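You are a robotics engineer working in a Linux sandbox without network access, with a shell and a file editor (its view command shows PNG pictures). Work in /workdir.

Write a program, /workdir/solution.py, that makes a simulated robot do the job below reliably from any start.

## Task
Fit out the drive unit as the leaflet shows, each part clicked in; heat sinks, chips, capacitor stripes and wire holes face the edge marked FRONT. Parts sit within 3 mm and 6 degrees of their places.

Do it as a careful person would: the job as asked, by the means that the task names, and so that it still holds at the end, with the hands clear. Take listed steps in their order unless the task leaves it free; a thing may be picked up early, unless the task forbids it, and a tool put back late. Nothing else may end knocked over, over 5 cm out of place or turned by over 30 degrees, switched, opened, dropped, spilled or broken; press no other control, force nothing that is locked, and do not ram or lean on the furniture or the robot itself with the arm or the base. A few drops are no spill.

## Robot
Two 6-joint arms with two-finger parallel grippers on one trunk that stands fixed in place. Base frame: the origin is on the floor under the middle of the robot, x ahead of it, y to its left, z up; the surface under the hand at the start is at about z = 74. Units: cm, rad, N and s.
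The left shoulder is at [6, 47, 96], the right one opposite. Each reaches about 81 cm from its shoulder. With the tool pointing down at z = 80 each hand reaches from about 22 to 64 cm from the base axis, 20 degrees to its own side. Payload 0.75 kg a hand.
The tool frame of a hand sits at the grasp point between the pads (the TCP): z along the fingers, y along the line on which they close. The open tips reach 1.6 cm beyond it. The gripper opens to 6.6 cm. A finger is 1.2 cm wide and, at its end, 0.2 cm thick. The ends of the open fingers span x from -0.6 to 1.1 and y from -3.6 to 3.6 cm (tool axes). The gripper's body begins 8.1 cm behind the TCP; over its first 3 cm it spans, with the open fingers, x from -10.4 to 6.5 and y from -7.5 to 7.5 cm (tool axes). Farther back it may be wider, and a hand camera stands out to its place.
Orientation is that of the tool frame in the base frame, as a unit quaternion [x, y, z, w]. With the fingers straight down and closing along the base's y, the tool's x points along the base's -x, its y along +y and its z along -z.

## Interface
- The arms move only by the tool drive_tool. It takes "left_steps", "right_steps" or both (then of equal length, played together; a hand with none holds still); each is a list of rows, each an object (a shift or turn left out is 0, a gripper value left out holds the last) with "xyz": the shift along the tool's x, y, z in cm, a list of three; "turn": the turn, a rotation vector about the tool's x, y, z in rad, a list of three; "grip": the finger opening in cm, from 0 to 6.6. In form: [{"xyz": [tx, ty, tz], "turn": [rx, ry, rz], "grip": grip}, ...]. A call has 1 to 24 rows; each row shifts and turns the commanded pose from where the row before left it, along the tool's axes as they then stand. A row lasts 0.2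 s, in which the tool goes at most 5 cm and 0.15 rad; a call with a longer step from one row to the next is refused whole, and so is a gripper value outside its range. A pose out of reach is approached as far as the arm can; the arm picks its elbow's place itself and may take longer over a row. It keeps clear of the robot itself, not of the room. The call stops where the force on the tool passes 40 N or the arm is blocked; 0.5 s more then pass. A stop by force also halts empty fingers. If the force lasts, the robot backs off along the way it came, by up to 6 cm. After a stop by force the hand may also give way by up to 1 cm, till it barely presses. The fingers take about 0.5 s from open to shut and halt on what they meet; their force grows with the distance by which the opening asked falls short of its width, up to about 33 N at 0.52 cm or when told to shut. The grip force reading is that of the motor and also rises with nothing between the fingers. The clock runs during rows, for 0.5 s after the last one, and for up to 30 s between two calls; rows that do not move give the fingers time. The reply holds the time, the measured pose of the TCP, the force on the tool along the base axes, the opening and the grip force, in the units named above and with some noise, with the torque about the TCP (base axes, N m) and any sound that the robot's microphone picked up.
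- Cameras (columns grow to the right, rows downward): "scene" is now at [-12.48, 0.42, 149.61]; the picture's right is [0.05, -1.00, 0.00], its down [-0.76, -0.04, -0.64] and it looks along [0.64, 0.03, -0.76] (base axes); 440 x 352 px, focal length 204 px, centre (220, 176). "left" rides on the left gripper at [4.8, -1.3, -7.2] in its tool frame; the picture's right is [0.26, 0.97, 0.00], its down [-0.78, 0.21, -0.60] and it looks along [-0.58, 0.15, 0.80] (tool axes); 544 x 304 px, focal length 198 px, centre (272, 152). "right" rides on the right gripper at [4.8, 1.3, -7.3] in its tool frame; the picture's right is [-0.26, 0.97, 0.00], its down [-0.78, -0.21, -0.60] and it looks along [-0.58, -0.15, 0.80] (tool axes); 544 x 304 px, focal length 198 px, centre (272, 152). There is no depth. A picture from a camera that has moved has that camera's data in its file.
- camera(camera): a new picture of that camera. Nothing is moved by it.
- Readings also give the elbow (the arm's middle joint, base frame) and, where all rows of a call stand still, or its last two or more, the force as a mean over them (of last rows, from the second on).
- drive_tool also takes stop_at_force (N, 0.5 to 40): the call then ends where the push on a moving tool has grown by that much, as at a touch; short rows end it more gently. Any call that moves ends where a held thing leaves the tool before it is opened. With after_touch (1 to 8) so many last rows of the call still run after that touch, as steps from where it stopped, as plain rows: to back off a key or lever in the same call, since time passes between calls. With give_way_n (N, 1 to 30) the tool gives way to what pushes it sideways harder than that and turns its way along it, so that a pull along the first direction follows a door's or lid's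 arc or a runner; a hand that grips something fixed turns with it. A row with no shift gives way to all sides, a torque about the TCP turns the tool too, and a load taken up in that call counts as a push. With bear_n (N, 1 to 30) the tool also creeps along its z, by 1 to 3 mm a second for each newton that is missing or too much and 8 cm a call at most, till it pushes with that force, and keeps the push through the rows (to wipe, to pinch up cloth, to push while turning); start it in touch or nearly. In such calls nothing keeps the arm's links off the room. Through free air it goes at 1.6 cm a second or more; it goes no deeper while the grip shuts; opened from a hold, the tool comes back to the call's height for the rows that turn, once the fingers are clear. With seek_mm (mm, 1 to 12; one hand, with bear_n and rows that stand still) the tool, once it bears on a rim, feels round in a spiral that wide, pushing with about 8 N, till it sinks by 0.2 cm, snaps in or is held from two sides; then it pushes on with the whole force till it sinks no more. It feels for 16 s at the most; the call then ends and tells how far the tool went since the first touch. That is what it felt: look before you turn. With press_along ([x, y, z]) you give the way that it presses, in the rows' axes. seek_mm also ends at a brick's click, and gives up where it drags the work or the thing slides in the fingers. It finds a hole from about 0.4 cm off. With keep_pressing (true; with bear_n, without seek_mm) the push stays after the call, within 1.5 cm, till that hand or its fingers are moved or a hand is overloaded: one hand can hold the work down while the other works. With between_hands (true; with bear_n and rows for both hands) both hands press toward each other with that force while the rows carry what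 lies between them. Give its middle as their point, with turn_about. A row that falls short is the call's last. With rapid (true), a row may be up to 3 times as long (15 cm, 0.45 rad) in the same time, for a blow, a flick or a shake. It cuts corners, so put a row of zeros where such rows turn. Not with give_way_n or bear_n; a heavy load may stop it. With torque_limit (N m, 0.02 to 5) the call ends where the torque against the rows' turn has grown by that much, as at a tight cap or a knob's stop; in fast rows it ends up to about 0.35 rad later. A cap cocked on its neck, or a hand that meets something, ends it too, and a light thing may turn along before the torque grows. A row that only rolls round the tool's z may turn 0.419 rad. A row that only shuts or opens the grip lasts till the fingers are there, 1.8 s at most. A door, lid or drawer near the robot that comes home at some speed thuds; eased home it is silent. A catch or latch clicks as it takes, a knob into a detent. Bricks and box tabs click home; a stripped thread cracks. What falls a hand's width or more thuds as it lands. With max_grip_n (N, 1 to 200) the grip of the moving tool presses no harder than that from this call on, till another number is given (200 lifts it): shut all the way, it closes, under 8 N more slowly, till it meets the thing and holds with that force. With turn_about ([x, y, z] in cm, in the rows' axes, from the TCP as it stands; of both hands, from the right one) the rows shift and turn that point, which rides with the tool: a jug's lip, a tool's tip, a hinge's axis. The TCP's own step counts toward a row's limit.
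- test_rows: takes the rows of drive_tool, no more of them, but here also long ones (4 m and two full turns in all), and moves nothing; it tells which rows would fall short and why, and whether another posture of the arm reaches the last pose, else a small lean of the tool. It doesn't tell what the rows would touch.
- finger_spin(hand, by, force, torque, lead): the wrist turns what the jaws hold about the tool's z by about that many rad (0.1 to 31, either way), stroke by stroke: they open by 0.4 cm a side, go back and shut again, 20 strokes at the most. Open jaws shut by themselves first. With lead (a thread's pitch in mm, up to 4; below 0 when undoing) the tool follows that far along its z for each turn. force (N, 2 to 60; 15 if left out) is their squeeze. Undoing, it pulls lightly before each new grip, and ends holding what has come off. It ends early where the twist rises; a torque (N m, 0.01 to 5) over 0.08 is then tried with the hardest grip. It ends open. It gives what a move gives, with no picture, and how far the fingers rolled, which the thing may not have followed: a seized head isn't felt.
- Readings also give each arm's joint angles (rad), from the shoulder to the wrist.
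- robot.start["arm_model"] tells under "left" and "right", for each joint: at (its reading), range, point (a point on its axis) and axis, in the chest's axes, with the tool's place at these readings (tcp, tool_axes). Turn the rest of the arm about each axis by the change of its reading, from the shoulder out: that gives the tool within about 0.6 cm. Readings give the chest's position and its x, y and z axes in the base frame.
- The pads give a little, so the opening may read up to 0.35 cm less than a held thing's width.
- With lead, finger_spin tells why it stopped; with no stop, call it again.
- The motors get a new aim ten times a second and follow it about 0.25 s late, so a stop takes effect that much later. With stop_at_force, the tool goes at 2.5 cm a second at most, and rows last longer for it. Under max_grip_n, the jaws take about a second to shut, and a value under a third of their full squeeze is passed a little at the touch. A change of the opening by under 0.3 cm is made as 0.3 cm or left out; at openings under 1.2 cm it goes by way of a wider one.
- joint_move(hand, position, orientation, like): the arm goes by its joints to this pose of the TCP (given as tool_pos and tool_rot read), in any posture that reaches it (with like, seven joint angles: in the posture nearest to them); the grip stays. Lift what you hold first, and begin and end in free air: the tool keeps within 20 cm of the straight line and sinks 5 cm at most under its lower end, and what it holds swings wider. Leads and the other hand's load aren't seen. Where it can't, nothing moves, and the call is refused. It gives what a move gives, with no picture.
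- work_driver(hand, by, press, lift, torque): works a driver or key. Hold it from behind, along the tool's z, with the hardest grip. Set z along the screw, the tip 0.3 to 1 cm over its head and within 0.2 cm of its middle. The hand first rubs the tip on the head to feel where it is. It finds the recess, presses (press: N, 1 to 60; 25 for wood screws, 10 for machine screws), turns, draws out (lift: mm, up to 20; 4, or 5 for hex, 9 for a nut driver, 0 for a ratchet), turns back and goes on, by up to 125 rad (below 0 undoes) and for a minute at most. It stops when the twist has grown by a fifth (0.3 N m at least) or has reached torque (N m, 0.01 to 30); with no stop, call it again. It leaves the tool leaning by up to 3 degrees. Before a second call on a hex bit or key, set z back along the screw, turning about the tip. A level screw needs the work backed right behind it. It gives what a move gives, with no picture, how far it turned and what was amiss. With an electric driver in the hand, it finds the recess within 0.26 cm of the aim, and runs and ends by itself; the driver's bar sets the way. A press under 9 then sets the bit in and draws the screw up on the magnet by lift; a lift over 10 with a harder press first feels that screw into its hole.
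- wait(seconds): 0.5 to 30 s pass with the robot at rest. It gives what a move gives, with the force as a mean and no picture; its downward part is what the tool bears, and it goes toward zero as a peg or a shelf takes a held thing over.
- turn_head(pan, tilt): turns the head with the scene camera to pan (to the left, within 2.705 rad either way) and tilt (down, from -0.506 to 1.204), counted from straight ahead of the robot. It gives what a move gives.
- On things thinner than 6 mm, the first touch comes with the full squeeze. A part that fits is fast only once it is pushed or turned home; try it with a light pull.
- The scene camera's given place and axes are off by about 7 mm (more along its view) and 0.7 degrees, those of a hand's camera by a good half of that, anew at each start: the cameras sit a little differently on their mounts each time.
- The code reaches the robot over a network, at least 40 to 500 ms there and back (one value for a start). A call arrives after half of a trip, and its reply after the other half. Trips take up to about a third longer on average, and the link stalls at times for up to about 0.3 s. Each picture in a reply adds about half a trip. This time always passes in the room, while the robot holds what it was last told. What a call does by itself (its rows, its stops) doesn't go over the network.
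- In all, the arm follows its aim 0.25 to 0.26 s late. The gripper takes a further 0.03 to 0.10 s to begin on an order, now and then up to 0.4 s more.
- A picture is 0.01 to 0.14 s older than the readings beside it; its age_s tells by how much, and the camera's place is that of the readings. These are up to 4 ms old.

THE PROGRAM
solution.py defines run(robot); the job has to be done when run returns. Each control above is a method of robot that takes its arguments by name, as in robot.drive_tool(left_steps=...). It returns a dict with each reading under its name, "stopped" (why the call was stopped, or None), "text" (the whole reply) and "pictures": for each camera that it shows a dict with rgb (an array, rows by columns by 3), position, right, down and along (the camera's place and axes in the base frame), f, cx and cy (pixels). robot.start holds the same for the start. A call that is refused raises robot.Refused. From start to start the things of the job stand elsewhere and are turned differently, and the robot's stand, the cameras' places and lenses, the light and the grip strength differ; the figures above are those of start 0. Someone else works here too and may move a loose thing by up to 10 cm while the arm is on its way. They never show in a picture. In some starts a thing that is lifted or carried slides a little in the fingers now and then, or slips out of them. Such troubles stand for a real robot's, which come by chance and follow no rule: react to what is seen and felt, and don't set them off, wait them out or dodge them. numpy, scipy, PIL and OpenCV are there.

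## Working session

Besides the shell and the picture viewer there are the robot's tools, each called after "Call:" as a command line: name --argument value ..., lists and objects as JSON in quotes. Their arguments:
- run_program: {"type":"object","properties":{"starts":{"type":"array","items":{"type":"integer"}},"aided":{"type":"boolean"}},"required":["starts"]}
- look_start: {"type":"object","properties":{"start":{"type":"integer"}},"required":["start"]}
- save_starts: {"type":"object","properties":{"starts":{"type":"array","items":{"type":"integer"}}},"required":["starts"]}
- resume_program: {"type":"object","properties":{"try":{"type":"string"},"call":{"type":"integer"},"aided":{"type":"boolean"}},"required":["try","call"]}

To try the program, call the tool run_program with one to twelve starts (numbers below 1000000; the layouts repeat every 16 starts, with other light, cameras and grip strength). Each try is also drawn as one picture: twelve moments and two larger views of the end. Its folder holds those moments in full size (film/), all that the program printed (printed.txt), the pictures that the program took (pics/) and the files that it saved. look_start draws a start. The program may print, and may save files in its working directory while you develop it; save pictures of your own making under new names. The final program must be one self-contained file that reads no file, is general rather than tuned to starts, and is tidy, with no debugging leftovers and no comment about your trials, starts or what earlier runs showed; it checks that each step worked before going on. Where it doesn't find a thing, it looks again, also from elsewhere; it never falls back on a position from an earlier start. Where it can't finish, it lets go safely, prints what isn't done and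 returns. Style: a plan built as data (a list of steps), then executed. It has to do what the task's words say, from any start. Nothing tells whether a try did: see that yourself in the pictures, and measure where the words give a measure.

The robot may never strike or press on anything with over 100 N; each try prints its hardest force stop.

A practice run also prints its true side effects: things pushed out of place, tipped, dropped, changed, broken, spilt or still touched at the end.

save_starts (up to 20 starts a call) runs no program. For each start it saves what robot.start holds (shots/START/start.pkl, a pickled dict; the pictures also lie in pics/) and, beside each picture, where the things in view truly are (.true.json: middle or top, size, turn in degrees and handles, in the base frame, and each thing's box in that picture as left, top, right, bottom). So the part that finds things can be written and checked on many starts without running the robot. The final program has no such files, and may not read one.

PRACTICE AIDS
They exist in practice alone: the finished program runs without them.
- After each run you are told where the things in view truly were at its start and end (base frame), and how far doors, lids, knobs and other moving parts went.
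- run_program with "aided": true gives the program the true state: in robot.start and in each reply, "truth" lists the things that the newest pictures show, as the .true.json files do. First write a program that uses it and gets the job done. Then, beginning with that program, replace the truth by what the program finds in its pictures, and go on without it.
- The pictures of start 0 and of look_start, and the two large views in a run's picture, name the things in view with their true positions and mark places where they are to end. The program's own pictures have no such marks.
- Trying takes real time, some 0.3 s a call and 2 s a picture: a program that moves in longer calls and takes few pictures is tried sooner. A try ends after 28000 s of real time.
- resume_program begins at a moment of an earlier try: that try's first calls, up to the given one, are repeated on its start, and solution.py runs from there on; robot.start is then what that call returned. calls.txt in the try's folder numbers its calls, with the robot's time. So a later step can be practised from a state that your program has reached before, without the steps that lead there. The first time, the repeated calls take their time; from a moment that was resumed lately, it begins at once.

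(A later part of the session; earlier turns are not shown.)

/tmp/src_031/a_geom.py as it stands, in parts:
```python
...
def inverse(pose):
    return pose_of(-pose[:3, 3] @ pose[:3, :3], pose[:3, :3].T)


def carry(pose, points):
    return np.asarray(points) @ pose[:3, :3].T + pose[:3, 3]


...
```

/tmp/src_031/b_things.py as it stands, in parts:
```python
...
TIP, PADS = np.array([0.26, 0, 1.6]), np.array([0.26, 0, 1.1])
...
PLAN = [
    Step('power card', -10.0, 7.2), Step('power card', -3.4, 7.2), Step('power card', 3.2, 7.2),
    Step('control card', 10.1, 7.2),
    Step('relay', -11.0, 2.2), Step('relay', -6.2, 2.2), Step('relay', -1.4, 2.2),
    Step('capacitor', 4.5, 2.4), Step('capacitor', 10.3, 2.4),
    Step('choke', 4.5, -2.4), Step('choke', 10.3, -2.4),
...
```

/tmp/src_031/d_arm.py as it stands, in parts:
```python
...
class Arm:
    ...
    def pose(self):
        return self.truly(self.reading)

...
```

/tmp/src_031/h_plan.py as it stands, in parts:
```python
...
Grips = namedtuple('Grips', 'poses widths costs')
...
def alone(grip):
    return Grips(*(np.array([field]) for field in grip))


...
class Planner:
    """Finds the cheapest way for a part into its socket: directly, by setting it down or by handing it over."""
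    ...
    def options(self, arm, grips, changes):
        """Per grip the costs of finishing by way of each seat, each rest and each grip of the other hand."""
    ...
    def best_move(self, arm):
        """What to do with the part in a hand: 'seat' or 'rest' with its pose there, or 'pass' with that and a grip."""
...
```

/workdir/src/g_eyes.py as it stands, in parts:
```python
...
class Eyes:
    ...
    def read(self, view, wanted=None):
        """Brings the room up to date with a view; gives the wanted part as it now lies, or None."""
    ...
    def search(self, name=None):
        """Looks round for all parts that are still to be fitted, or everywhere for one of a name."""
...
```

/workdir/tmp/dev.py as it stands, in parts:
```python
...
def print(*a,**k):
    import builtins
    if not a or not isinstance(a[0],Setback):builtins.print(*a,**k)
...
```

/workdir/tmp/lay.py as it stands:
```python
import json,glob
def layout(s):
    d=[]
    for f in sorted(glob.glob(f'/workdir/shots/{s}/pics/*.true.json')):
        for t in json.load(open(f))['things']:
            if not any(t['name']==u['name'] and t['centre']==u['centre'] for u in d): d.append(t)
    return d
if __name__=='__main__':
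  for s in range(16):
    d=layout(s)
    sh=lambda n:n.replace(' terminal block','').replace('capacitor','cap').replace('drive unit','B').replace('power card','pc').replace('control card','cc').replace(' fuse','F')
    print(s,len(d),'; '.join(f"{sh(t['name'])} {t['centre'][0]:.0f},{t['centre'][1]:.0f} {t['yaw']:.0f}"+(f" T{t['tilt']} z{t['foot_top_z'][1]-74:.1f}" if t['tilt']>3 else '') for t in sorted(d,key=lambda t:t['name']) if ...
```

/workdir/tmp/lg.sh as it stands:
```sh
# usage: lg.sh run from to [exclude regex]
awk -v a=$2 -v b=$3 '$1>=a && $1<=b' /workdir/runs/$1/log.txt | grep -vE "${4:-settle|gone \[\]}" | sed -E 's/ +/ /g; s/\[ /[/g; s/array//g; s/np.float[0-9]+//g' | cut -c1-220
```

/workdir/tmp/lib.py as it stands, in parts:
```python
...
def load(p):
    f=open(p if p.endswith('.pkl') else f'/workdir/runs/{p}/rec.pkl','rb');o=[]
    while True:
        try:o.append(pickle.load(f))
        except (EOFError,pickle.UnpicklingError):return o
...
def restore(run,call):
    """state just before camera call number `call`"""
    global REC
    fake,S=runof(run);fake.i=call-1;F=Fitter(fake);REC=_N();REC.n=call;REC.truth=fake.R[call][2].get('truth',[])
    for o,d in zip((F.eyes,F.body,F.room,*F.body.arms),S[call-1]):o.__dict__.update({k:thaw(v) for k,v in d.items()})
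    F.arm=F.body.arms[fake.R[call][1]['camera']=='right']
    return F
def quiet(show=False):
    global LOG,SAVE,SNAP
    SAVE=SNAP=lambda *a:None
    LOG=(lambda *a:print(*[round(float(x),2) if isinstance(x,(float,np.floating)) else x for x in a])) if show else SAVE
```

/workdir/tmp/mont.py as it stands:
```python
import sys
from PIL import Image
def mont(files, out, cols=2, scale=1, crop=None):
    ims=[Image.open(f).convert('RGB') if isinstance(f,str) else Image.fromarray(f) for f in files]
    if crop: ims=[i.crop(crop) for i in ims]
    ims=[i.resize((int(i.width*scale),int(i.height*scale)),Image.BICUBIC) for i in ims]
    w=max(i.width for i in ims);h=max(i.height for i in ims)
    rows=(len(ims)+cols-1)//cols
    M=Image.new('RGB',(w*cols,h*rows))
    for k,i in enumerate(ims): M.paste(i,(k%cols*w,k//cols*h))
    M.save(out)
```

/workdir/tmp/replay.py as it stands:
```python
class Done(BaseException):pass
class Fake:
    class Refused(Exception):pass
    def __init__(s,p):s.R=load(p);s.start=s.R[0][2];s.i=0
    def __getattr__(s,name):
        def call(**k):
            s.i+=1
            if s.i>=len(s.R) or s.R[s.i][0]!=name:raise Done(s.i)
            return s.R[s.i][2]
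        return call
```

```bash
cd /workdir && grep -n "SEEN relay" runs/031_start139/log.txt; n=$(grep -n "SEEN relay" runs/031_start139/log.txt | head -1 | cut -d: -f1); sed -n "$((n-22)),$((n+3))p" runs/031_start139/log.txt | cut -c1-220; sed -n '/^PLAN/,/^$/p' src/b_things.py
```

```text
257:213 310   SEEN relay True [ 0.03  0.02 -0.02  0.5  -0.2   0.04] lean 5.86 [('true', array([ 0.  , -0.18,  0.  ]), 0.0, 2)]
308:260 368   SEEN relay True [-0.01  0.02  0.26  0.5   0.12  0.42] lean 6.86 [('true', array([ 0.06, -0.21,  0.3 ]), 0.0, 2)]
348:293 412   SEEN relay True [ 0.03  0.05 -0.1   0.76  0.28  0.36] lean 5.47 [('true', array([ 0.06, -0.32,  0.1 ]), 0.0, 3)]
193 289   board 0.8 0.47 [-0.02 -0.03 -0.02 -0.12 -0.01  0.02]
193 289   settle [-0.05 -0.1  -1.2 ] [ 0.03  0.48 -0.41]
194 291   settle [-0.08  0.18 -0.02] [-0.32  0.28 -0.13]
195 292   settle [0.   0.02 0.03] [-0.34 -0.23 -0.24]
195 292   over [-0.01 -0.02  2.07  0.23  0.31 -0.28]
196 293   press [-0.07  0.14  1.58] load 0.0 -0.5 0.22
197 294   press [-0.08  0.16  1.56] load 0.0 -2.6 0.04
198 295   press [ 0.06 -0.05  1.68] load 0.0 -2.7 0.04
199 296   press [ 0.07 -0.07  1.63] load 0.6 0.6 0.22
200 297   press [0.03 0.01 0.9 ] load 0.0 2.6 0.22
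201 299   press [-0.    0.05  1.1 ] load 0.0 -1.3 0.3
202 300   press [0.02 0.03 0.99] load 0.1 0.1 0.22
203 301   press [0.03 0.02 0.97] load 1.65 2.1 0.22
204 302   press [-0.01  0.04  0.71] load 1.34 2.0 0.22
205 303   press [0.03 0.01 0.63] load 3.02 4.3 0.3
206 304   press [0.02 0.02 0.58] load 3.2 3.2 0.3
207 305   press [0.01 0.03 0.56] load 4.7 4.7 0.3
208 306   press [0.03 0.01 0.45] load 6.15 9.7 0.3
209 307   press [0.03 0.02 0.44] load 9.49 10.3 0.45
210 308   press [0.01 0.04 0.1 ] load 8.9 8.9 0.45
211 309    << ['heard: snap']
211 309   press [ 0.01  0.04 -0.04] load 11.3 12.7 0.45
213 310   SEEN relay True [ 0.03  0.02 -0.02  0.5  -0.2   0.04] lean 5.86 [('true', array([ 0.  , -0.18,  0.  ]), 0.0, 2)]
215 314 STEP Step(part='relay', x=-6.2, y=2.2) cpu 26.04
215 314  plan 0 0.3 pick 0.13 skew 0.0 left close[1. 0. 0.] along[ 0.   -0.13 -0.99] tip[ 0.  -0.1  2. ]
217 318   wanted ('relay', 0.89, 4.4, array([ 0.28, -0.17,  0.08, -0.25,  0.18, -0.41]), 1)
PLAN = [
    Step('power card', -10.0, 7.2), Step('power card', -3.4, 7.2), Step('power card', 3.2, 7.2),
    Step('control card', 10.1, 7.2),
    Step('relay', -11.0, 2.2), Step('relay', -6.2, 2.2), Step('relay', -1.4, 2.2),
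    Step('capacitor', 4.5, 2.4), Step('capacitor', 10.3, 2.4),
    Step('choke', 4.5, -2.4), Step('choke', 10.3, -2.4),
    Step('blue fuse', -11.0, -2.5), Step('red fuse', -6.2, -2.5), Step('yellow fuse', -1.4, -2.5),
    Step('3-way terminal block', -10.8, -7.2), Step('5-way terminal block', -4.0, -7.2),
    Step('2-way terminal block', 2.5, -7.2), Step('4-way terminal block', 9.0, -7.2)]
```

```bash
cd /workdir && sh tmp/lg.sh 031_start139 240 263 xxxx; grep -n "def truly" -A16 tmp/dev.py; cat tmp/lib.py | head -60
```

```text
240 348 press [0.06 -0.07 2.16] load 0.0 -1.5 0.22
241 349 press [0.02 -0.05 2.31] load 0.0 -2.3 0.22
242 350 press [0.05 -0.04 2.21] load 0.0 0.0 0.22
243 351 press [0.05 -0.03 2.17] load 0.0 -0.4 0.22
244 352 press [-0.01 0.14 1.92] load 0.0 -2.1 0.22
245 353 press [-0.06 0.15 1.82] load 0.0 -0.6 0.22
246 354 press [-0.15 0.17 1.43] load 0.0 -1.2 0.22
247 355 press [-0.01 -0.04 1.36] load 0.0 -1.2 0.04
248 356 press [0.07 -0.25 1.39] load 0.0 -0.2 0.22
249 357 press [-0. -0.03 0.99] load 0.0 -1.2 0.04
250 358 press [-0.01 -0.01 1. ] load 0.2 0.2 0.22
251 360 press [-0.01 -0.01 0.99] load 0.0 -0.5 0.22
252 360 press [0. -0.02 0.91] load 1.11 4.4 0.22
253 362 press [-0. -0.02 0.88] load 2.8 2.8 0.3
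254 363 press [-0.02 0. 0.68] load 3.6 3.6 0.3
255 364 press [-0. 0. 0.65] load 4.9 4.9 0.3
256 365 press [0.02 -0.01 0.42] load 5.43 5.5 0.3
257 366 press [0.03 -0.02 0.4 ] load 8.88 9.9 0.45
258 367 << ['heard: snap']
258 367 press [0. -0.01 0.06] load 8.0 8.0 0.45
260 368 SEEN relay True [-0.01 0.02 0.26 0.5 0.12 0.42] lean 6.86 [('true', ([0.06, -0.21, 0.3 ]), 0.0, 2)]
262 372 STEP Step(part='relay', x=-1.4, y=2.2) cpu 27.44
262 372 plan 0 1.96 pick 1.79 skew 0.0 left close[1. 0. 0.] along[0. -0.13 -0.99] tip[0. -0.1 2. ]
42:def truly(step,arm):
43-    if 'truth' not in REC.start:return ''
44-    REC.camera(camera=arm.name)
45-    T=getattr(REC,'truth',[]);b=[t for t in T if t['name']=='drive unit']
46-    if not b:return ''
47-    S=inverse(pose_of((*b[0]['centre'][:2],74),rot_z(b[0]['yaw']*DEG))@seat_of(step))
48-    return [('true',carry(S,t['centre'])-t['size'][2]/2*Z,(t['yaw']-b[0]['yaw']+45)%90-45,t['tilt']) for t in T if tname(t['name'])==step.part and norm(carry(S,t['centre'])[:2])<2]
49-def freeze(o):
50-    if isinstance(o,Part):return ('Part',{k:freeze(v) for k,v in o.__dict__.items() if k not in('kind','shape','rivals')},[None if r is o else (r.name,r.pose,r.info,r.score) for r in o.rivals])
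51-    if isinstance(o,(Box,Step)):return (type(o).__name__,tuple(o))
52-    if isinstance(o,(list,tuple)):return ('list' if isinstance(o,list) else 'tuple',[freeze(x) for x in o])
53-    return ('raw',o)
54-SNAPF=None
55-def SNAP(eyes):
56-    global SNAPF
57-    if SNAPF is None:SNAPF=open('snap.pkl','wb')
58-    b=eyes.body
import os;os.environ["OMP_NUM_THREADS"]=os.environ["OPENBLAS_NUM_THREADS"]="1"
import sys,glob,pickle,time,json,os
sys.path.insert(0,'/workdir/tmp')
for _f in sorted(glob.glob('/workdir/src/[a-z]_*.py')): exec(compile(open(_f).read(),_f,'exec'))
exec(open('/workdir/tmp/dev.py').read())
from mont import mont
from lay import layout
def survey(s):
    d=pickle.load(open(f'/workdir/runs/010_start{s}/survey.pkl','rb'));V=[]
    for x in d['views']:
        v=View.__new__(View);v.__dict__.update(x);v.free=v.free.astype('f');V.append(v)
    return d['board'],d['tray'],V
SUR=(96,98,99,101,102,107,108,109,110,111)
def load(p):
    f=open(p if p.endswith('.pkl') else f'/workdir/runs/{p}/rec.pkl','rb');o=[]
    while True:
        try:o.append(pickle.load(f))
        except (EOFError,pickle.UnpicklingError):return o
def jac(a,q):
    return np.array([np.r_[(a.links(q+d)[2][:3,3]-a.links(q)[2][:3,3]),vector_of(a.links(q+d)[2][:3,:3]@a.links(q)[2][:3,:3].T)] for d in 1e-5*np.eye(6)]).T/1e-5
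def thaw(t):
    if t[0]=='Part':
        d={k:thaw(v) for k,v in t[1].items()};p=Part(d['name'],d['pose'],d['info']);p.__dict__.update(d)
        for r in t[2]:
            q=p
            if r:q=Part(*r[:3]);q.score=r[3]
            p.rivals.append(q)
        return p
    if t[0] in('Box','Step'):return globals()[t[0]](*t[1])
    if t[0] in('list','tuple'):return (list if t[0]=='list' else tuple)(thaw(x) for x in t[1])
    return t[1]
exec(open('/workdir/tmp/replay.py').read())
_C={}
def runof(run):
    if run not in _C:_C.clear();_C[run]=(Fake(run),dict(load(f'/workdir/runs/{run}/snap.pkl')))
    return _C[run]
class _N:n=0;t=0;truth=[]
def restore(run,call):
    """state just before camera call number `call`"""
    global REC
    fake,S=runof(run);fake.i=call-1;F=Fitter(fake);REC=_N();REC.n=call;REC.truth=fake.R[call][2].get('truth',[])
    for o,d in zip((F.eyes,F.body,F.room,*F.body.arms),S[call-1]):o.__dict__.update({k:thaw(v) for k,v in d.items()})
    F.arm=F.body.arms[fake.R[call][1]['camera']=='right']
    return F
def quiet(show=False):
    global LOG,SAVE,SNAP
    SAVE=SNAP=lambda *a:None
    LOG=(lambda *a:print(*[round(float(x),2) if isinstance(x,(float,np.floating)) else x for x in a])) if show else SAVE
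```

```bash
cd /workdir && cat > tmp/rise.py <<'E'
import sys,glob,re
import numpy as np
rows=[]
for run in sys.argv[1:]:
  for d in sorted(glob.glob(f'/workdir/runs/{run}_start*')):
    last=None
    for l in open(d+'/log.txt'):
        if ' press [' in l:
            m=re.search(r'press \[(.*?)\] load (\S+) (\S+)',l);last=(float(m[1].split()[2]),float(m[2]),float(m[3]))
        if 'SEEN' in l and 'True' in l:
            m=re.search(r'SEEN (.*?) True \[(.*?)\] lean (\S+)',l)
            t=re.findall(r"'true', array\(\[(.*?)\]\)",l)
            z=float(t[0].split(',')[2]) if t else np.nan
            rows.append((m[1].split()[-1],d[-3:],last[0],float(m[2].split()[2]),last[1],z,float(m[3])))
for k in sorted({r[0] for r in rows}):
    A=np.array([r[2:] for r in rows if r[0]==k])
    rise=A[:,1]-A[:,0]
    print(k,len(A),'rise',np.percentile(rise,[0,10,50,90,100]).round(2),'load',np.percentile(A[:,2],[0,50,100]).round(1),'true z',dict(zip(*[x.tolist() for x in np.unique(A[:,3][~np.isnan(A[:,3])].round(2),return_counts=True)])))
for r in rows:
    if r[5]>0.19:print(r)
E
python3 tmp/rise.py 027 029 031
```

```text
block 140 rise [-0.14 -0.03  0.    0.02  0.05] load [ 0.  13.1 23.8] true z {0.1: 43}
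capacitor 72 rise [-0.14 -0.03  0.    0.02  0.04] load [ 5.2 13.  19.8] true z {0.1: 72}
card 144 rise [-0.11 -0.03  0.    0.02  0.05] load [ 0.   9.4 16.1] true z {0.0: 62, 0.1: 82}
choke 71 rise [-0.08 -0.04  0.01  0.02  0.08] load [ 2.5 13.  22.6] true z {0.1: 71}
fuse 105 rise [-0.4  -0.05  0.01  0.03  0.06] load [ 6.1 13.5 24.5] true z {0.05: 102, 0.15: 3}
relay 108 rise [-0.13 -0.03  0.01  0.03  0.2 ] load [ 5.4 11.6 20. ] true z {0.0: 78, 0.1: 28, 0.2: 1, 0.3: 1}
('relay', 't86', 0.15, 0.2, 7.2, 0.2, 14.51)
('relay', '139', 0.06, 0.26, 8.0, 0.3, 6.86)
```

```bash
cd /workdir && sh tmp/lg.sh 031_start138 98 135 | cut -c1-200
```

```text
99 151 tray 0.63 [0.08 0.12 0.23 -0.97 -0.96 -0.31]
99 151 wanted ('power card', 0.86, 2.2, ([0.01, 0.52, 0.01, 2.4 , 0.39, 0.09]), 1)
99 151 cost 0.78 1.15 sunk -0.0
105 159 shut 5.28 5.34 [0.08 0.06 0.05 0.03 -0.48 -0.4 ]
113 170 SETBACK the power card does not come up
113 170 plan 1 6.06 pick 0.81 skew 0.0 left close[-1. 0. 0.] along[0. 0.61 -0.79] tip[0. 0.3 3.6]
115 174 tray 0.62 [-0.44 0.09 -0.3 0.51 -0.88 -1.43]
115 174 wanted ('power card', 0.88, 2.1, ([0. , 0.51, 0.09, 2.53, 0.54, -0.05]), 1)
115 174 slot power card 0 [57.67 33.3 75.89] 0.08 -1.16
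115 174 slot power card 0 [57.65 18.01 77. ] 0.93 2.18
115 174 cost 0.81 1.04 sunk -0.08
121 182 shut 5.31 5.34 [0.07 0.01 -0.03 0.22 -0.61 -1.03]
124 185 hold firm 0.84 8510 loose 0.84 8492 [-0. -0. 0. 0.04 0.01 0.04]
124 185 move 0 2.58 0
126 189 hold firm 0.89 12181 loose 0.89 12168 [0. -0. 0. 0.01 -0.01 -0.06]
126 189 board 0.91 2.06 [-0.2 0.03 -0.04 0.32 0.22 -0.11]
128 191 hold firm 0.89 12749 loose 0.89 12712 [0. -0. 0. 0.01 -0.01 -0.04]
128 191 board 0.75 15.71 [-0.12 -0.02 -0.09 0.87 -0.19 -0.61]
129 193 over [0.06 0.04 1.7 -0.03 0.03 -0.06]
130 194 press [-0.03 0. 1.49] load 0.07 0.9 0.22
131 195 press [0.02 0.02 1.4 ] load 0.8 0.8 0.22
132 196 press [0. 0.09 1.05] load 0.0 0.8 0.22
133 197 press [-0.04 0.05 0.86] load 0.21 1.9 0.22
134 198 press [-0.04 0.01 0.75] load 0.4 0.4 0.22
135 199 press [-0.04 0.01 0.67] load 1.35 2.7 0.22
```

```bash
cd /workdir && grep -E "STEP|SETBACK|END" runs/031_start150/log.txt | cut -c1-120; echo; grep -E "SETBACK|SEEN capacitor|INSPECTED" runs/031_start145/log.txt | sed -E 's/ +/ /g' | cut -c1-200
```

```text
53 86 STEP Step(part='power card', x=-10.0, y=7.2) cpu 13.25
126 195 STEP Step(part='power card', x=-3.4, y=7.2) cpu 19.27
176 273 STEP Step(part='power card', x=3.2, y=7.2) cpu 24.22
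224 342 STEP Step(part='control card', x=10.1, y=7.2) cpu 28.82
256 391 STEP Step(part='relay', x=-11.0, y=2.2) cpu 33.61
317 483 STEP Step(part='relay', x=-6.2, y=2.2) cpu 37.73
375 566 STEP Step(part='relay', x=-1.4, y=2.2) cpu 41.11
439 648 STEP Step(part='capacitor', x=4.5, y=2.4) cpu 45.69
471 694 STEP Step(part='capacitor', x=10.3, y=2.4) cpu 47.27
473 698 SETBACK the capacitor is not where it was
518 748 STEP Step(part='choke', x=4.5, y=-2.4) cpu 49.75
559 798 STEP Step(part='choke', x=10.3, y=-2.4) cpu 51.45
576 822 SETBACK the choke may have slid
582 836 SETBACK the choke may have slid
606 871 STEP Step(part='blue fuse', x=-11.0, y=-2.5) cpu 58.65
1012 1506 STEP Step(part='red fuse', x=-6.2, y=-2.5) cpu 221.94
1082 1602 STEP Step(part='yellow fuse', x=-1.4, y=-2.5) cpu 229.54
1125 1662 STEP Step(part='3-way terminal block', x=-10.8, y=-7.2) cpu 235.73
1179 1741 STEP Step(part='5-way terminal block', x=-4.0, y=-7.2) cpu 238.34
1234 1825 STEP Step(part='2-way terminal block', x=2.5, y=-7.2) cpu 240.99
1296 1911 STEP Step(part='4-way terminal block', x=9.0, y=-7.2) cpu 243.66
1333 1958 STEP None cpu 244.9
1371 2003 END [] cpu 248.77

89 164 SETBACK the power card may have slid
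93 172 INSPECTED [-0.1 0.06 -0.68 0.9 0.59 -0.01]
353 526 SEEN capacitor False [ 0.16 0.12 0.63 0.15 -0.04 -0.02] lean 14.36 [('true', array([-0.08, -0.13, 0.7 ]), 1.0, 2)]
355 530 SETBACK the capacitor did not click in
359 536 INSPECTED [ 0.04 0.11 -0.02 1.95 -0.76 1.41]
400 595 SEEN capacitor True [-0.06 0.06 -0.26 -0.36 0.18 0.33] lean 14.2 [('true', array([-0.08, -0.23, 0.1 ]), 2.0, 0)]
452 676 SEEN capacitor False [-0.01 -0.03 0.58 -0.14 0.17 -0.35] lean 29.82 [('true', array([-0.28, -0.42, 0.8 ]), -1.0, 1)]
455 682 SETBACK the capacitor did not click in
459 688 INSPECTED [-0.09 -0.1 0.05 -0.83 0.5 0.25]
479 716 SEEN capacitor True [ 0.13 0.16 -0.19 -0.04 0.14 0.07] lean 29.43 [('true', array([-0.07, -0.23, 0.1 ]), -1.0, 0)]
```

```bash
cd /workdir && sh tmp/lg.sh 031_start150 606 1012 "settle|gone \[\]|press|board|tray" | cut -c1-170 | awk 'NR<45 || NR%12==0' | head -90
```

```text
606 871 STEP Step(part='blue fuse', x=-11.0, y=-2.5) cpu 58.65
606 871 plan 1 8.2 pick 0.13 skew 0.0 left close[-1. 0. 0.] along[0. -1. 0.] tip[0. -0.2 2.2]
609 882 wanted ('blue fuse', 0.93, 4.1, ([0.01, 0. , -0.01, -0.81, -0.49, -0.66]), 1)
609 882 cost 0.13 0.13 sunk -0.0
619 894 shut 2.78 2.84 [-0.02 0.24 -0.02 0.54 0.57 0.06]
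622 898 hold firm 0.83 1460 loose 0.83 1458 [-0. -0. -0. 0.08 -0.01 0. ]
624 909 hold firm 0.72 938 loose 0.7 901 [0. -0.04 0.02 -2.28 0.11 -0.19]
632 920 plan 1 8.18 pick 0.13 skew 0.0 left close[-1. 0. 0.] along[0. -1. 0.] tip[0. -0.2 2.2]
634 925 wanted ('blue fuse', 0.93, 4.3, ([0.03, -0.09, 0.01, -0.96, -0.67, -0.62]), 1)
634 925 cost 0.13 0.13 sunk 0.02
642 935 shut 2.78 2.84 [0.07 0.22 0.04 -0.06 -0.3 0.26]
645 939 hold firm 0.74 914 loose 0.74 904 [0. -0.01 0. -0.47 0.02 -0.05]
647 948 hold firm 0.73 929 loose 0.72 916 [-0. -0.02 0.01 -0.96 0.07 -0.09]
655 958 plan 1 8.17 pick 0.12 skew 0.0 left close[-1. 0. 0.] along[0. -1. 0.] tip[0. -0.2 2.2]
657 962 wanted ('blue fuse', 0.93, 4.3, ([-0.03, -0.01, -0.01, 0.23, -0.35, -0.02]), 1)
657 962 cost 0.12 0.12 sunk 0.02
674 982 shut 2.78 2.84 [-0.06 0.23 0.05 0.09 0.1 -0.09]
677 985 hold firm 0.71 927 loose 0.71 927 [-0. -0.01 0.01 -0.49 0.05 -0.05]
679 992 hold firm 0.7 976 loose 0.71 974 [-0. -0.02 0.01 -0.91 0.05 -0.06]
688 1004 plan 1 8.18 pick 0.13 skew 0.0 left close[-1. 0. 0.] along[0. -1. 0.] tip[0. -0.2 2.2]
690 1008 wanted ('blue fuse', 0.94, 4.3, ([-0.02, -0.05, 0.01, -0.25, -0.24, -0.01]), 1)
690 1008 cost 0.13 0.12 sunk 0.04
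703 1023 shut 2.78 2.84 [0.02 0.24 0. 0.11 -0.01 0.88]
706 1026 hold firm 0.7 932 loose 0.7 928 [-0. -0. 0. -0.14 0.01 0.02]
708 1035 hold firm 0.7 922 loose 0.7 915 [0. -0.02 0.01 -1. 0.02 -0.05]
717 1047 plan 1 8.18 pick 0.12 skew 0.0 left close[-1. 0. 0.] along[0. -1. 0.] tip[0. -0.2 2.2]
719 1051 wanted ('blue fuse', 0.94, 4.3, ([-0.03, 0.02, -0.03, 0.01, -0.22, -0.24]), 1)
719 1051 cost 0.12 0.12 sunk -0.03
730 1064 shut 2.78 2.84 [0.13 0.23 -0.18 0.32 -0.26 0.52]
733 1067 hold firm 0.74 842 loose 0.73 831 [0. -0.01 0.01 -0.63 0.06 -0.03]
735 1075 hold firm 0.73 850 loose 0.73 842 [0. -0.01 0.01 -0.82 0.04 -0.08]
744 1088 plan 1 8.17 pick 0.12 skew 0.0 left close[-1. 0. 0.] along[0. -1. 0.] tip[0. -0.2 2.2]
746 1093 wanted ('blue fuse', 0.94, 4.3, ([-0.01, -0.03, 0. , -0.04, -0.09, -0.25]), 1)
746 1093 cost 0.12 0.12 sunk 0.04
755 1103 shut 2.79 2.84 [0.21 0.25 -0.04 0.39 -0.13 0.47]
758 1107 hold firm 0.69 822 loose 0.68 811 [-0. -0.02 0. -0.59 0.03 -0.04]
760 1116 hold firm 0.69 875 loose 0.69 869 [0. -0.02 0.01 -1.04 0.02 -0.05]
769 1128 plan 1 8.18 pick 0.12 skew 0.0 left close[-1. 0. 0.] along[0. -1. 0.] tip[0. -0.2 2.2]
771 1132 wanted ('blue fuse', 0.94, 4.3, ([-0.08, -0.01, -0.02, 0.03, -0.43, 0.02]), 1)
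771 1132 cost 0.12 0.12 sunk 0.01
778 1142 shut 2.78 2.84 [-0.11 0.21 0.22 -0.07 0.03 -0.58]
781 1145 hold firm 0.73 920 loose 0.73 921 [-0. 0. -0. 0.17 -0.01 0.02]
783 1153 hold firm 0.72 941 loose 0.7 911 [-0. -0.05 0.01 -1.66 0.12 -0.16]
792 1165 plan 1 8.18 pick 0.13 skew 0.0 left close[-1. 0. 0.] along[0. -1. 0.] tip[0. -0.2 2.2]
806 1184 hold firm 0.74 971 loose 0.73 962 [0. -0.01 0.01 -0.79 0.06 -0.06]
861 1268 hold firm 0.72 944 loose 0.73 955 [0. 0. 0. -0.09 -0.01 -0.01]
914 1351 hold firm 0.7 897 loose 0.7 892 [0. -0.01 0. -0.38 0.01 -0.02]
965 1430 hold firm 0.74 1039 loose 0.74 1040 [-0. -0.01 0.01 -0.5 0.06 -0.04]
983 1467 offered 0.72 [-0.03 -0. 0.03 -0.12 -0.22 0.33]
```

```bash
cd /workdir && python3 - <<'E'
exec(open('tmp/lib.py').read())
R=load('031_start138')
for i in list(range(104,114))+list(range(120,124)):
    n,a,r=R[i][:3]
    print(i,n,r.get('left_tool_pos'),r.get('left_contact_force'),r.get('left_finger_gap'),r.get('stopped'))
E
```

```text
104 drive_tool [57.5, 18.02, 79.49] [-4.3, 3.9, 2.1] 6.0 None
105 drive_tool [57.46, 18.0, 79.46] [-3.7, 3.3, 5.6] 5.28 None
106 drive_tool [57.32, 18.04, 79.53] [7.0, -4.3, -10.9] 5.31 None
107 drive_tool [57.06, 18.04, 79.61] [19.6, -13.6, -17.8] 5.31 None
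108 drive_tool [57.09, 18.06, 79.66] [-1.1, 1.7, 0.6] 5.31 None
109 drive_tool [57.08, 18.04, 79.7] [1.3, -2.2, -9.7] 5.31 None
110 drive_tool [57.11, 17.98, 79.84] [-0.5, -3.9, -9.2] 5.31 None
111 drive_tool [57.14, 17.99, 79.89] [0.9, -0.7, 2.4] 5.31 None
112 drive_tool [57.22, 18.05, 79.93] [0.2, -0.4, -0.4] 6.21 None
113 drive_tool [55.38, 18.02, 83.75] [8.1, -6.6, -3.1] 6.21 None
120 drive_tool [57.56, 24.91, 79.54] [-3.6, 3.1, 1.8] 6.3 None
121 drive_tool [57.51, 24.89, 79.56] [-1.2, 3.6, 1.6] 5.31 None
122 drive_tool [57.52, 24.93, 80.45] [6.4, -3.4, -5.8] 5.31 None
123 drive_tool [57.09, 25.02, 85.37] [0.3, -1.2, -5.7] 5.28 None
```

```bash
cd /workdir && cat src/h_plan.py
```

```text
# ---------------------------------------------------------------- choosing grips and routes

# Tool poses in a part's frame, the widths that the fingers meet and what speaks against each grip.
Grips = namedtuple('Grips', 'poses widths costs')
# The skew is the turn that the shutting fingers give the part.
Pick = namedtuple('Pick', 'cost part arm skew grip')
SET_DOWN, HAND_OVER = 2.5, 3.0
ROUND = ('capacitor', 'choke')
# A board with a socket beyond the easy reach of both arms is drawn nearer, by so much at most.
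EASY_REACH, MOST_TOW = 69.0, 3.6


def some(grips, which):
    return Grips(*(field[which] for field in grips))


def alone(grip):
    return Grips(*(np.array([field]) for field in grip))


def pinches_of(kind):
    """Where a part can be pinched: the line on which the fingers close, the point, the width and a cost."""
    (x, y, z), middle = kind.shape.high - kind.shape.low, kind.shape.middle
    if kind.sort == 'card':
        edges = [(X, (0, 0, 4.0), x, 2.5), (X, (0, 0, 2.8), x, 2.7), (Z, (0, 0, z / 2), z, 3)]
        ends = [(Y, (side * 1.6, middle[1], height), y, cost)
                for side in (-1, 1) for height, cost in ((3.9, 0.8), (2.8, 1.9))]
        return [(Y, (0, middle[1], 3.9), y, 0)] + edges + ends
    if kind.sort == 'relay':
        return [(X, (0, 0, 2.5), x, 0), (Y, (0, 0, 2.5), y, 0.1), (X, (0, 0, 1.4), x, 0.5), (Y, (0, 0, 1.4), y, 0.5)]
    if kind.sort == 'capacitor':
        around = [(rot_z(a * DEG) @ X, (0, 0, 2.6), x, 0) for a in range(0, 180, 15)]
        return around + [(X, (0, 0, 1.1), x, 1), (Z, middle, z, 1)]
    if kind.sort == 'choke':
        around = [(rot_z(a * DEG) @ X, (0, 0, 1.75), 2.7, 0.5 * (a % 90 > 0)) for a in np.arange(0, 180, 22.5)]
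        return around + [(Z, middle, z, 2)]
    if kind.sort == 'fuse':
        return [(Y, (0, 0, 2.45), y, 0), (X, (0, 0, 2.25), x, 0.3), (X, (0, 0, 1.6), x, 1.2), (X, (0, 0, 2.85), x, 1.2),
                (Z, (0.8, 0, z / 2), z, 3.5), (Z, (-0.8, 0, z / 2), z, 3.5)]
    return [(Y, (0, 0, 1.8), y, 0), (X, (0, 0, 1.8), x, 0.1), (Z, middle, z, 1)]


def grips_for(pinches, shallow=False, every=7.5):
    """The grips at these pinches from all sides; shallow ones take only the very tips of the fingers."""
    grips = []
    for (line, point, width, cost), angle, flip in itertools.product(pinches, np.arange(0, 360, every) * DEG, (1, -1)):
        along = rot_of(line * angle) @ (X if line[2] else -Z)
        rot = np.c_[np.cross(flip * line, along), flip * line, along]
        for depth in (0.5, 0.2, -0.05) if shallow else (0.5, -0.05) if cost > 2 else (0.5,):
            grips.append((pose_of(point + depth * along - rot @ TIP, rot), width, cost + 4.5 * (0.5 - depth) ** 2))
    return Grips(*map(np.array, zip(*grips)))


@lru_cache(None)
def grips_of(name):
    return grips_for(pinches_of(KINDS[name]), KINDS[name].sort == 'fuse')


def stands_round(part):
    """Whether a part is round and upright, so that the shutting fingers do not turn it."""
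    return part.kind.sort in ROUND and part.pose[2, 2] > 0.9


def scant_grips(part):
    """More grips on a part as it lies, also with the very tips of the fingers, and as high up as its sides are even."""
    up, spins = part.pose[2, :3], (-7, 0, 7) if stands_round(part) else (0,)
    top = (part.shape.corners @ up).max() - 0.65 if stands_round(part) or part.kind.sort not in ROUND else -np.inf
    return grips_for([(rot_z(spin * DEG) @ line, point + up * max(top - up @ point, 0), width, cost) for spin in spins
                      for line, point, width, cost in pinches_of(part.kind) if abs(line @ up) < 0.5], True, 3.75)


def backed_off(poses, by=BACK_OFF):
    """Tool poses drawn back halfway between along the fingers and straight up."""
    way = Z - poses[..., :3, 2]
    return poses_of(poses[..., :3, 3] + by * way / (norm(way, axis=-1, keepdims=True) + 1e-9), poses[..., :3, :3])


def opening(widths, spare):
    return np.minimum(widths + spare, OPEN)


def squeeze(room, least, enough, most):
    """A cost that grows up to most as the room shrinks from enough to least, and is endless below that."""
    return np.where(room < least, np.inf, most * ((enough - room) / (enough - least)).clip(0) ** 2)


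def inverses(poses):
    rots = np.swapaxes(poses[..., :3, :3], -1, -2)
    return poses_of(-(rots @ poses[..., :3, 3:])[..., 0], rots)


def finger_gaps(poses, widths, others):
    """How far fingers at these poses and widths stay from those of a hand at the origin, as both open and shut."""
    gaps = []
    for spare in (0, 1.2):
        x, y, z, _ = placed(poses, hand_balls(1, widths + spare, TIPS)).T
        back, out = 1.6 - z, np.abs(y) - others / 2
        sides = [-back, x - 0.735 - 0.22 * back, -0.215 - 0.333 * back - x, out - 0.75 - 0.403 * back, -out]
        gaps.append(np.max(sides, 0).min(0, initial=np.inf))
    return np.minimum(*gaps)


def sharing_costs(side, givers, takers):
    """What speaks against two hands holding a part at once, for each pair of grips."""
    costs = np.full((len(givers.poses), len(takers.poses)), np.inf, 'f')
    bodies = placed(takers.poses, hand_balls(-side, 0, BODY))
    for row, pose, width in zip(costs, givers.poses, givers.widths):
        room = gap_between(bodies, placed(pose, hand_balls(side, 0, BODY)))
        able = np.flatnonzero((room > 1) & (takers.poses[:, :3, 2] @ pose[:3, 2] < 0.45))
        relative, widths = inverse(pose) @ takers.poses[able], takers.widths[able]
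        tips = np.minimum(finger_gaps(relative, widths, width), finger_gaps(inverses(relative), width, widths))
        row[able] = squeeze(room[able], 1, 4, 1) + squeeze(tips, 0.3, 0.9, 3)
    return costs


class Planner:
    """Finds the cheapest way for a part into its socket: directly, by setting it down or by handing it over."""

    def __init__(self, body, step, whim=0.0):
        self.body, self.room, self.kind = body, body.room, KINDS[step.part]
        grips = grips_of(step.part)
        self.grips = grips._replace(costs=grips.costs + whim * body.chance.random(len(grips.costs)))
        self.seats = self.room.board @ seat_of(step) @ twins_of(self.kind)
        self.boxes, self.tables, self.trim = self.room.boxes(), {}, 0.0

    @cached_property
    def rests(self):
        """Poses in which the part can be set down on a free spot."""
        grid = np.array([(x, y, TABLE + 1, 0) for x in range(29, 56, 2) for y in range(-40, 41, 2)])
        grid = grid[clearance([box for box in self.boxes if box is not BENCH], grid[:, None], 5) > 4.2, :3]
        spots = np.unique(cdist([(32, 0), (46, 0), (32, 14), (32, -14), (36, 30)], grid[:, :2]).argmin(1))
        shape, sort = self.kind.shape, self.kind.sort
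        faces = (2, 4) if sort in ('card', 'fuse') else (0,) if sort == 'capacitor' else (0, 2, 3)
        rots = [rot_z(yaw * DEG) @ FACES[face] for face in faces for yaw in range(0, 360, 30)]
        heights = [TABLE - ((shape.quads - shape.middle) @ rot[2]).min() for rot in rots]
        return np.array([pose_of((*spot[:2], height) - rot @ shape.middle, rot)
                         for spot in grid[spots] for rot, height in zip(rots, heights)])

    def stances(self, arm, grips, places, boxes, lean, which=np.s_[:], trim=0.0):
        """What speaks against each grip (columns) on the part in each place (rows); trim cuts the gripper's margin."""
        poses = (places[:, None] @ grips.poses).reshape(-1, 4, 4)
        costs = np.full(len(poses), np.inf)
        able = np.flatnonzero(poses[:, 2, 2] < -0.2)
        able = able[slack(arm.joints_for(poses[able])) > -0.012 * trim]
        poses, widths = poses[able], grips.widths[able % len(grips.widths)]
        way = np.array([poses, backed_off(poses, 2), backed_off(poses), pose_of(LIFT * Z) @ poses])
        joints = arm.joints_for(way)
        hands = placed(way, hand_balls(arm.side, opening(widths, 0.7), which))
        hands[:, :, BODY, 3] -= trim
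        low = hands[0, :, :, 2] - hands[0, :, :, 3] - TABLE
        things = [box for box in boxes if box is not BENCH]
        costs[able] = (lean * np.arccos(-poses[:, 2, 2].clip(-1)) ** 2 + 0.4 * poses[:, 2, :3] @ arm.mount[:3, 2] + 0.4
                       + squeeze(slack(joints).min(0), -0.03, 0.2, 1)
                       + squeeze(-np.ptp(joints, axis=0).max(-1), -1, -0.4, 1)
                       + squeeze(low.min(1), 0.05, 0.3, 0.5) + squeeze(low[:, BODY].min(1), 0, 2, 0.7)
                       + squeeze(clearance(things, hands, 0.7).min(0), -0.35, 0.7, 5)
                       + squeeze(clearance(boxes, link_balls(arm, joints[0]), 1.5), 0, 1.5, 1))
        for snag in self.room.snags:
            alike = (poses[:, :3, :3] * snag[:3, :3]).sum((1, 2)) - 2.5
            costs[able] += 3 * alike.clip(0) * (norm((poses - snag)[:, :3, 3], axis=1) < 2.5)
        return costs.reshape(len(places), -1)

    def options(self, arm, grips, changes):
        """Per grip the costs of finishing by way of each seat, each rest and each grip of the other hand."""
        cameras = (grips.poses @ arm.mount)[:, :3, 3]
        hidden = 2 * foot_hidden(self.kind.shape, cameras) ** 2
        if self.kind.sort == 'capacitor':
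            hidden = 2 * hidden + 2.5 * stripe_hidden(cameras)
        tables = [(self.stances(arm, grips, self.seats, self.boxes, 2.5) + hidden).T]
        if changes:
            again = np.min([(self.resting(hand, self.grips) + self.finishing(hand, changes - 1)).min(1)
                            for hand in self.body.arms], 0)
            tables.append(SET_DOWN + self.resting(arm, grips).T + again + 10 * (self.kind.sort == 'card'))
            later = self.finishing(self.body.other(arm), changes - 1)
            best = np.argsort(later)[:min(np.isfinite(later).sum(), 160)]
            tables.append(np.full((len(grips.poses), len(later)), np.inf))
            tables[2][:, best] = HAND_OVER + later[best] + sharing_costs(-arm.side, some(self.grips, best), grips).T
        return [table + grips.costs[:, None] for table in tables]

    def resting(self, arm, grips):
        if grips is not self.grips or arm not in self.tables:
            costs = self.stances(arm, grips, self.rests, self.boxes, 1.0, np.s_[:17])
            return self.tables.setdefault(arm, costs) if grips is self.grips else costs
        return self.tables[arm]

    def finishing(self, arm, changes):
        if (arm, changes) not in self.tables:
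            self.tables[arm, changes] = np.hstack(self.options(arm, self.grips, changes)).min(1)
        return self.tables[arm, changes]

    def picking(self, part, arm, pose, grips):
        return self.stances(arm, grips, pose[None], self.room.boxes(part), 1.0, trim=self.trim)[0]

    def pick_cost(self, part, arm, pose, grip):
        return self.picking(part, arm, pose, alone(grip))[0]

    def picks(self, part, grips, skews):
        """For each arm and each skew, what speaks against each grip on a part."""
        return [(part, arm, skew, self.picking(part, arm, part.turned(skew), grips) + 2 * (skew != 0) + 10 * abs(skew))
                for arm in self.body.arms for skew in ([0] if stands_round(part) else skews)]

    def plain_pick(self, parts, skews=(0,)):
        """The pick from which the way to the socket is cheapest."""
        picks = [pick for part in parts for pick in self.picks(part, self.grips, skews)]
        if len(skews) == 1 and min(costs.min() for *_, costs in picks) > 3.5:
            return self.plain_pick(parts, np.arange(-36, 37, 9) * DEG)
        for changes, enough in enumerate((4, 9, 14, np.inf)):
            totals = np.array([costs + self.finishing(arm, changes) for _, arm, _, costs in picks])
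            if totals.min() < enough:
                which, grip = np.unravel_index(totals.argmin(), totals.shape)
                LOG(' plan', changes, totals.min(), 'pick', picks[which][3][grip], 'skew', picks[which][2] / DEG, picks[which][1].name, gname(self.grips, grip))  #D
                return Pick(picks[which][3][grip], *picks[which][:3], some(self.grips, grip))
        return Pick(np.inf, None, None, None, None)

    def scant_picks(self, part):
        """Picks for a part that is hard to get at; they need only get it to a free spot."""
        grips = scant_grips(part)
        for *pick, costs in self.picks(part, grips, np.arange(-36, 37, 6) * DEG):
            yield Pick((costs + grips.costs).min() + 2, *pick, some(grips, (costs + grips.costs).argmin()))

    def best_pick(self, parts):
        pick = self.plain_pick(parts)
        for trim, enough in ((0, 5), (0.7, np.inf), (1.4, np.inf)):
            if pick.cost >= enough:
                self.trim = trim
                pick = min(pick, *itertools.chain(*map(self.scant_picks, parts)), key=lambda pick: pick.cost)
                LOG(' scant', trim, pick.cost, 'pick', pick.cost, 'skew', pick.skew and pick.skew / DEG, pick.arm and (pick.arm.name, gname(pick.grip)))  #D
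        if np.isinf(pick.cost):
            for part in parts:
                part.hopeless = True
            raise Setback(f'no hand gets at the {parts[0].name}')
        return pick

    def best_move(self, arm):
        """What to do with the part in a hand: 'seat' or 'rest' with its pose there, or 'pass' with that and a grip."""
        grip = Grips(inverse(arm.hold), arm.gap + 0.1, 0)
        for changes, enough in enumerate((3.5, 8.5, 13.5, np.inf)):
            costs = np.hstack(self.options(arm, alone(grip), changes))[0]
            for i in np.argsort(costs)[:12]:
                if costs[i] >= enough:
                    break
                LOG(' move', changes, costs[i], i)  #D
                if i < len(self.seats):
                    return 'seat', inverse(self.room.board) @ self.seats[i]
                i -= len(self.seats)
                if i < len(self.rests):
                    return 'rest', self.rests[i]
                taken = some(self.grips, i - len(self.rests))
                pose = self.meeting(arm, grip, taken)
                if pose is not None:
                    return 'pass', pose, taken
        return 'rest', self.any_rest(arm)

    def tow_shift(self, towed):
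        """The shift that brings the empty sockets within easy reach, given the shift so far; or None."""
        room, shoulders = self.room, [arm.shoulder[:2] for arm in self.body.arms]
        sockets = carry(room.board, [(step.x, step.y, 0) for step in PLAN if step not in room.filled])
        beside = [part for part in room.parts if room.off_board(part.middle) > 0]
        things = [box for part in beside for box in boxes_of(part.kind, part.pose)]
        tray = [] if room.tray is None else [box_of(room.tray, TRAY.low, TRAY.high)]
        plate = np.array([(x, y, 0.4, 0) for x in np.linspace(-14, 14, 21) for y in np.linspace(-9.7, 9.7, 15)])

        def reach(shift):
            return cdist((sockets + shift)[:, :2], shoulders).min(1).max()

        def cost(shift):
            balls = placed(shifted(room.board, shift), plate)
            return (max(reach(shift), EASY_REACH - 2.5) + 0.1 * norm(shift)
                    - 0.4 * clearance(things, balls, 1.5) - 5 * clearance(tray, balls, 0.7))

        shifts = [rot_z(a * DEG) @ X * share * MOST_TOW - towed for a in range(0, 360, 10) for share in (0.7, 1)]
        shift = min(shifts, key=cost) if reach(0) > EASY_REACH else None
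        return shift if shift is not None and reach(shift) < reach(0) - 1.2 else None

    def best_tow(self, shift):
        """The arm, and the grip on an empty socket, by which to shift the board."""
        sockets = [(step, KINDS[step.part].socket) for step in PLAN if step not in self.room.filled]
        grips = grips_for([(line, (step.x, step.y, socket.top - 0.3), width, 2 * (3.9 - socket.top))
                           for step, socket in sockets for line, width in zip((X, Y), socket.outer) if width < 4])
        lever = np.abs(grips.poses[:, :3, 3] @ self.room.board[:3, :3].T @ np.cross(shift, Z)) / norm(shift)
        costs = np.vstack([self.stances(arm, grips, self.room.board[None], self.boxes, 2.5) for arm in self.body.arms])
        which, grip = np.unravel_index((costs + grips.costs + 0.7 * lever).argmin(), costs.shape)
        LOG(' tow', shift, which, costs[which, grip], lever[grip], gname(grips, grip))  #D
        return self.body.arms[which], some(grips, grip)

    def any_rest(self, arm):
        """A pose in which the held part touches the mat at a free spot, with the fingers pointing down."""
        spot = min(self.rests[:, :3, 3], key=lambda spot: abs(norm(spot[:2] - arm.shoulder[:2]) - 42))
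        pose = pose_of(spot, DOWN @ arm.hold[:3, :3])
        return shifted(pose, (TABLE - carry(pose, self.kind.shape.quads)[..., 2].min()) * Z)

    def meeting(self, giver, given, taken):
        """A pose of the part in which both hands reach their grips, or None."""
        chance, taker, count = self.body.chance, self.body.other(giver), 9000
        boxes, places = self.boxes + [CLUTTER], chance.uniform((26, -24, 81), (50, 24, 96), (count, 3))
        poses = poses_of(places, Rotation.from_quat(chance.normal(size=(count, 4))).as_matrix())
        for spread in (1, 0.4, 0):
            costs = np.zeros(len(poses))
            for back, (arm, grip) in itertools.product((0, BACK_OFF), ((giver, given), (taker, taken))):
                hands = poses @ grip.poses @ pose_of(-back * Z)
                joints = arm.joints_for(hands)
                able = slack(joints) > 0.05
                poses, hands, joints = poses[able], hands[able], joints[able]
                balls = np.concatenate([placed(hands, hand_balls(arm.side, 3, np.s_[:17])), link_balls(arm, joints)], 1)
                costs = (costs[able] + squeeze(slack(joints), 0, 0.4, 1) + 0.03 * (joints[:, [3, 5]] ** 2).sum(1)
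                         + squeeze(clearance(boxes, balls, 4), 2, 4, 0.5))
            middles = poses[:, :3, :3] @ self.kind.shape.middle + poses[:, :3, 3]
            costs += (0.05 * (middles[:, 2] - TABLE) + 0.06 * (30 - middles[:, 0]).clip(0)
                      + 0.2 * (4 - self.room.off_board(middles)).clip(0, 6)
                      + squeeze(clearance(boxes, placed(poses, part_balls(self.kind.shape))), 2, 3, 0.5))
            if not np.isfinite(costs).any():
                return None
            best = poses[np.argsort(costs)[:10]]
            nudges = chance.normal(0, spread, (80, 1, 6)) * (np.arange(80) > 0)[:, None, None]
            rots = Rotation.from_rotvec(0.2 * nudges[:, 0, 3:]).as_matrix()
            poses = (best @ poses_of(3 * nudges[..., :3], rots[:, None])).reshape(-1, 4, 4)
        LOG(' meeting', costs.min(), best[0][:3, 3])  #D
        return best[0]
```

```bash
cd /workdir && sh tmp/lg.sh 031_start150 935 1012 "settle|gone \[\]|press|board|tray" | cut -c1-170
```

```text
938 1388 shut 2.79 2.84 [0.03 0.24 0.06 0.01 -0.89 -0.26]
941 1391 hold firm 0.69 869 loose 0.7 874 [-0. -0. -0. 0.08 -0.01 -0.02]
943 1400 hold firm 0.67 931 loose 0.67 923 [-0. -0.02 0.01 -1.21 0.04 -0.08]
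952 1412 plan 1 8.18 pick 0.13 skew 0.0 left close[-1. 0. 0.] along[0. -1. 0.] tip[0. -0.2 2.2]
954 1416 wanted ('blue fuse', 0.94, 4.3, ([0.01, -0.01, -0.02, 0.83, -0.22, 0.35]), 1)
954 1416 cost 0.13 0.13 sunk 0.03
962 1426 shut 2.78 2.84 [-0.12 0.21 -0.17 -0.09 0.72 0.25]
965 1430 hold firm 0.74 1039 loose 0.74 1040 [-0. -0.01 0.01 -0.5 0.06 -0.04]
965 1430 move 3 13.93 255
965 1430 meeting 0.74 [30.07 -10.64 85. ]
967 1441 hold firm 0.84 2009 loose 0.84 2040 [-0. 0. -0.01 0.77 -0.11 0.11]
969 1444 offered 0.75 [-0.05 0.17 -0.05 0.4 -0.01 0.12]
971 1446 offered 0.69 [-0.01 -0.02 -0.01 0.29 -0.08 -0.14]
973 1449 shut 0.78 0.84 [0.07 0.04 -0.01 -0.17 0.07 -0.14]
977 1456 hold firm 0.77 768 loose 0.78 769 [-0.03 -0.01 0.02 -0.08 0.38 -0.01]
977 1456 move 1 6.81 1244
977 1456 meeting 1.24 [34.16 10.91 91.29]
979 1460 hold firm 0.8 735 loose 0.76 686 [0.14 0.02 -0.06 0.06 -2.26 -0.14]
981 1465 offered 0.77 [0.32 -0.09 -0.13 -0.58 -1.16 0.55]
983 1467 offered 0.72 [-0.03 -0. 0.03 -0.12 -0.22 0.33]
985 1470 shut 2.78 2.84 [0.09 0.02 0.07 -0.09 0.03 0.16]
989 1476 hold firm 0.88 2867 loose 0.88 2863 [-0. -0. -0. 0.02 0.02 0.03]
989 1476 move 0 1.88 1
992 1484 hold firm 0.84 1769 loose 0.84 1770 [-0. 0.02 0.02 -0.47 -0.06 -0.1 ]
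994 1486 hold firm 0.82 1477 loose 0.82 1478 [-0.01 0.02 0.02 -0.45 -0.08 -0.04]
995 1488 over [0.01 -0.08 1.89 -0.13 -0.19 -0.18]
1008 1500 << ['heard: snap']
1010 1502 SEEN blue fuse True [-0.01 -0.07 -0.02 0.18 0.57 0.87] lean 37.54 [('true', ([0.01, -0.2 , 0.05]), 2.0, 1)]
1012 1506 STEP Step(part='red fuse', x=-6.2, y=-2.5) cpu 221.94
1012 1506 plan 1 8.54 pick 1.13 skew 0.0 left close[1. 0. 0.] along[0. -0.79 0.61] tip[0. 0. 1.6]
```

```bash
cd /workdir && cat > tmp/q1.py <<'E'
exec(open('tmp/lib.py').read())
quiet(True)
for call in (622,645,677):
    F=restore('031_start150',call);arm=F.arm
    step=[s for s in PLAN if s.part=='blue fuse'][0]
    P=Planner(F.body,step);grip=Grips(inverse(arm.hold),arm.gap+.1,0)
    print(call,'tip in part',carry(inverse(arm.hold),TIP).round(2),'hand',arm.pose[:3,3].round(1), 'seat',P.seats[0][:3,3].round(1))
    for ch in (1,2):
        print(ch,[round(float(t.min()),2) for t in P.options(arm,alone(grip),ch)])
    m=P.best_move(arm);print(m[0],m[1][:3,3])
E
python3 tmp/q1.py; echo; for r in 027 029 031; do for d in runs/${r}_start*; do python3 - "$d" <<'E'
import sys
L=open(sys.argv[1]+'/log.txt').read().split('STEP')
o=[(s.split("'")[1],s.count(' shut ')) for s in L[1:] if s.count(' shut ')>3]
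if o:print(sys.argv[1],o)
E
done; done
```

```text
622 tip in part [-0.   -0.42  2.27] hand [29.3 20.  81.8] seat [58.5  3.2 76.6]
1 [inf, inf, inf]
2 [inf, inf, inf]
rest [30.17 12.57 74.45]
645 tip in part [-0.   -0.42  2.21] hand [28.2 12.7 81.5] seat [58.5  3.2 76.6]
1 [inf, inf, inf]
2 [inf, inf, inf]
rest [30.17 12.57 74.42]
677 tip in part [ 0.   -0.43  2.2 ] hand [28.1 12.6 81.5] seat [58.5  3.2 76.6]
1 [inf, inf, inf]
2 [inf, inf, inf]
rest [30.17 12.57 74.43]

runs/027_start81 [('capacitor', 5)]
runs/027_start83 [('capacitor', 4)]
runs/029_start118 [('blue fuse', 4)]
runs/029_start120 [('control card', 9)]
runs/031_start150 [('blue fuse', 16)]
```

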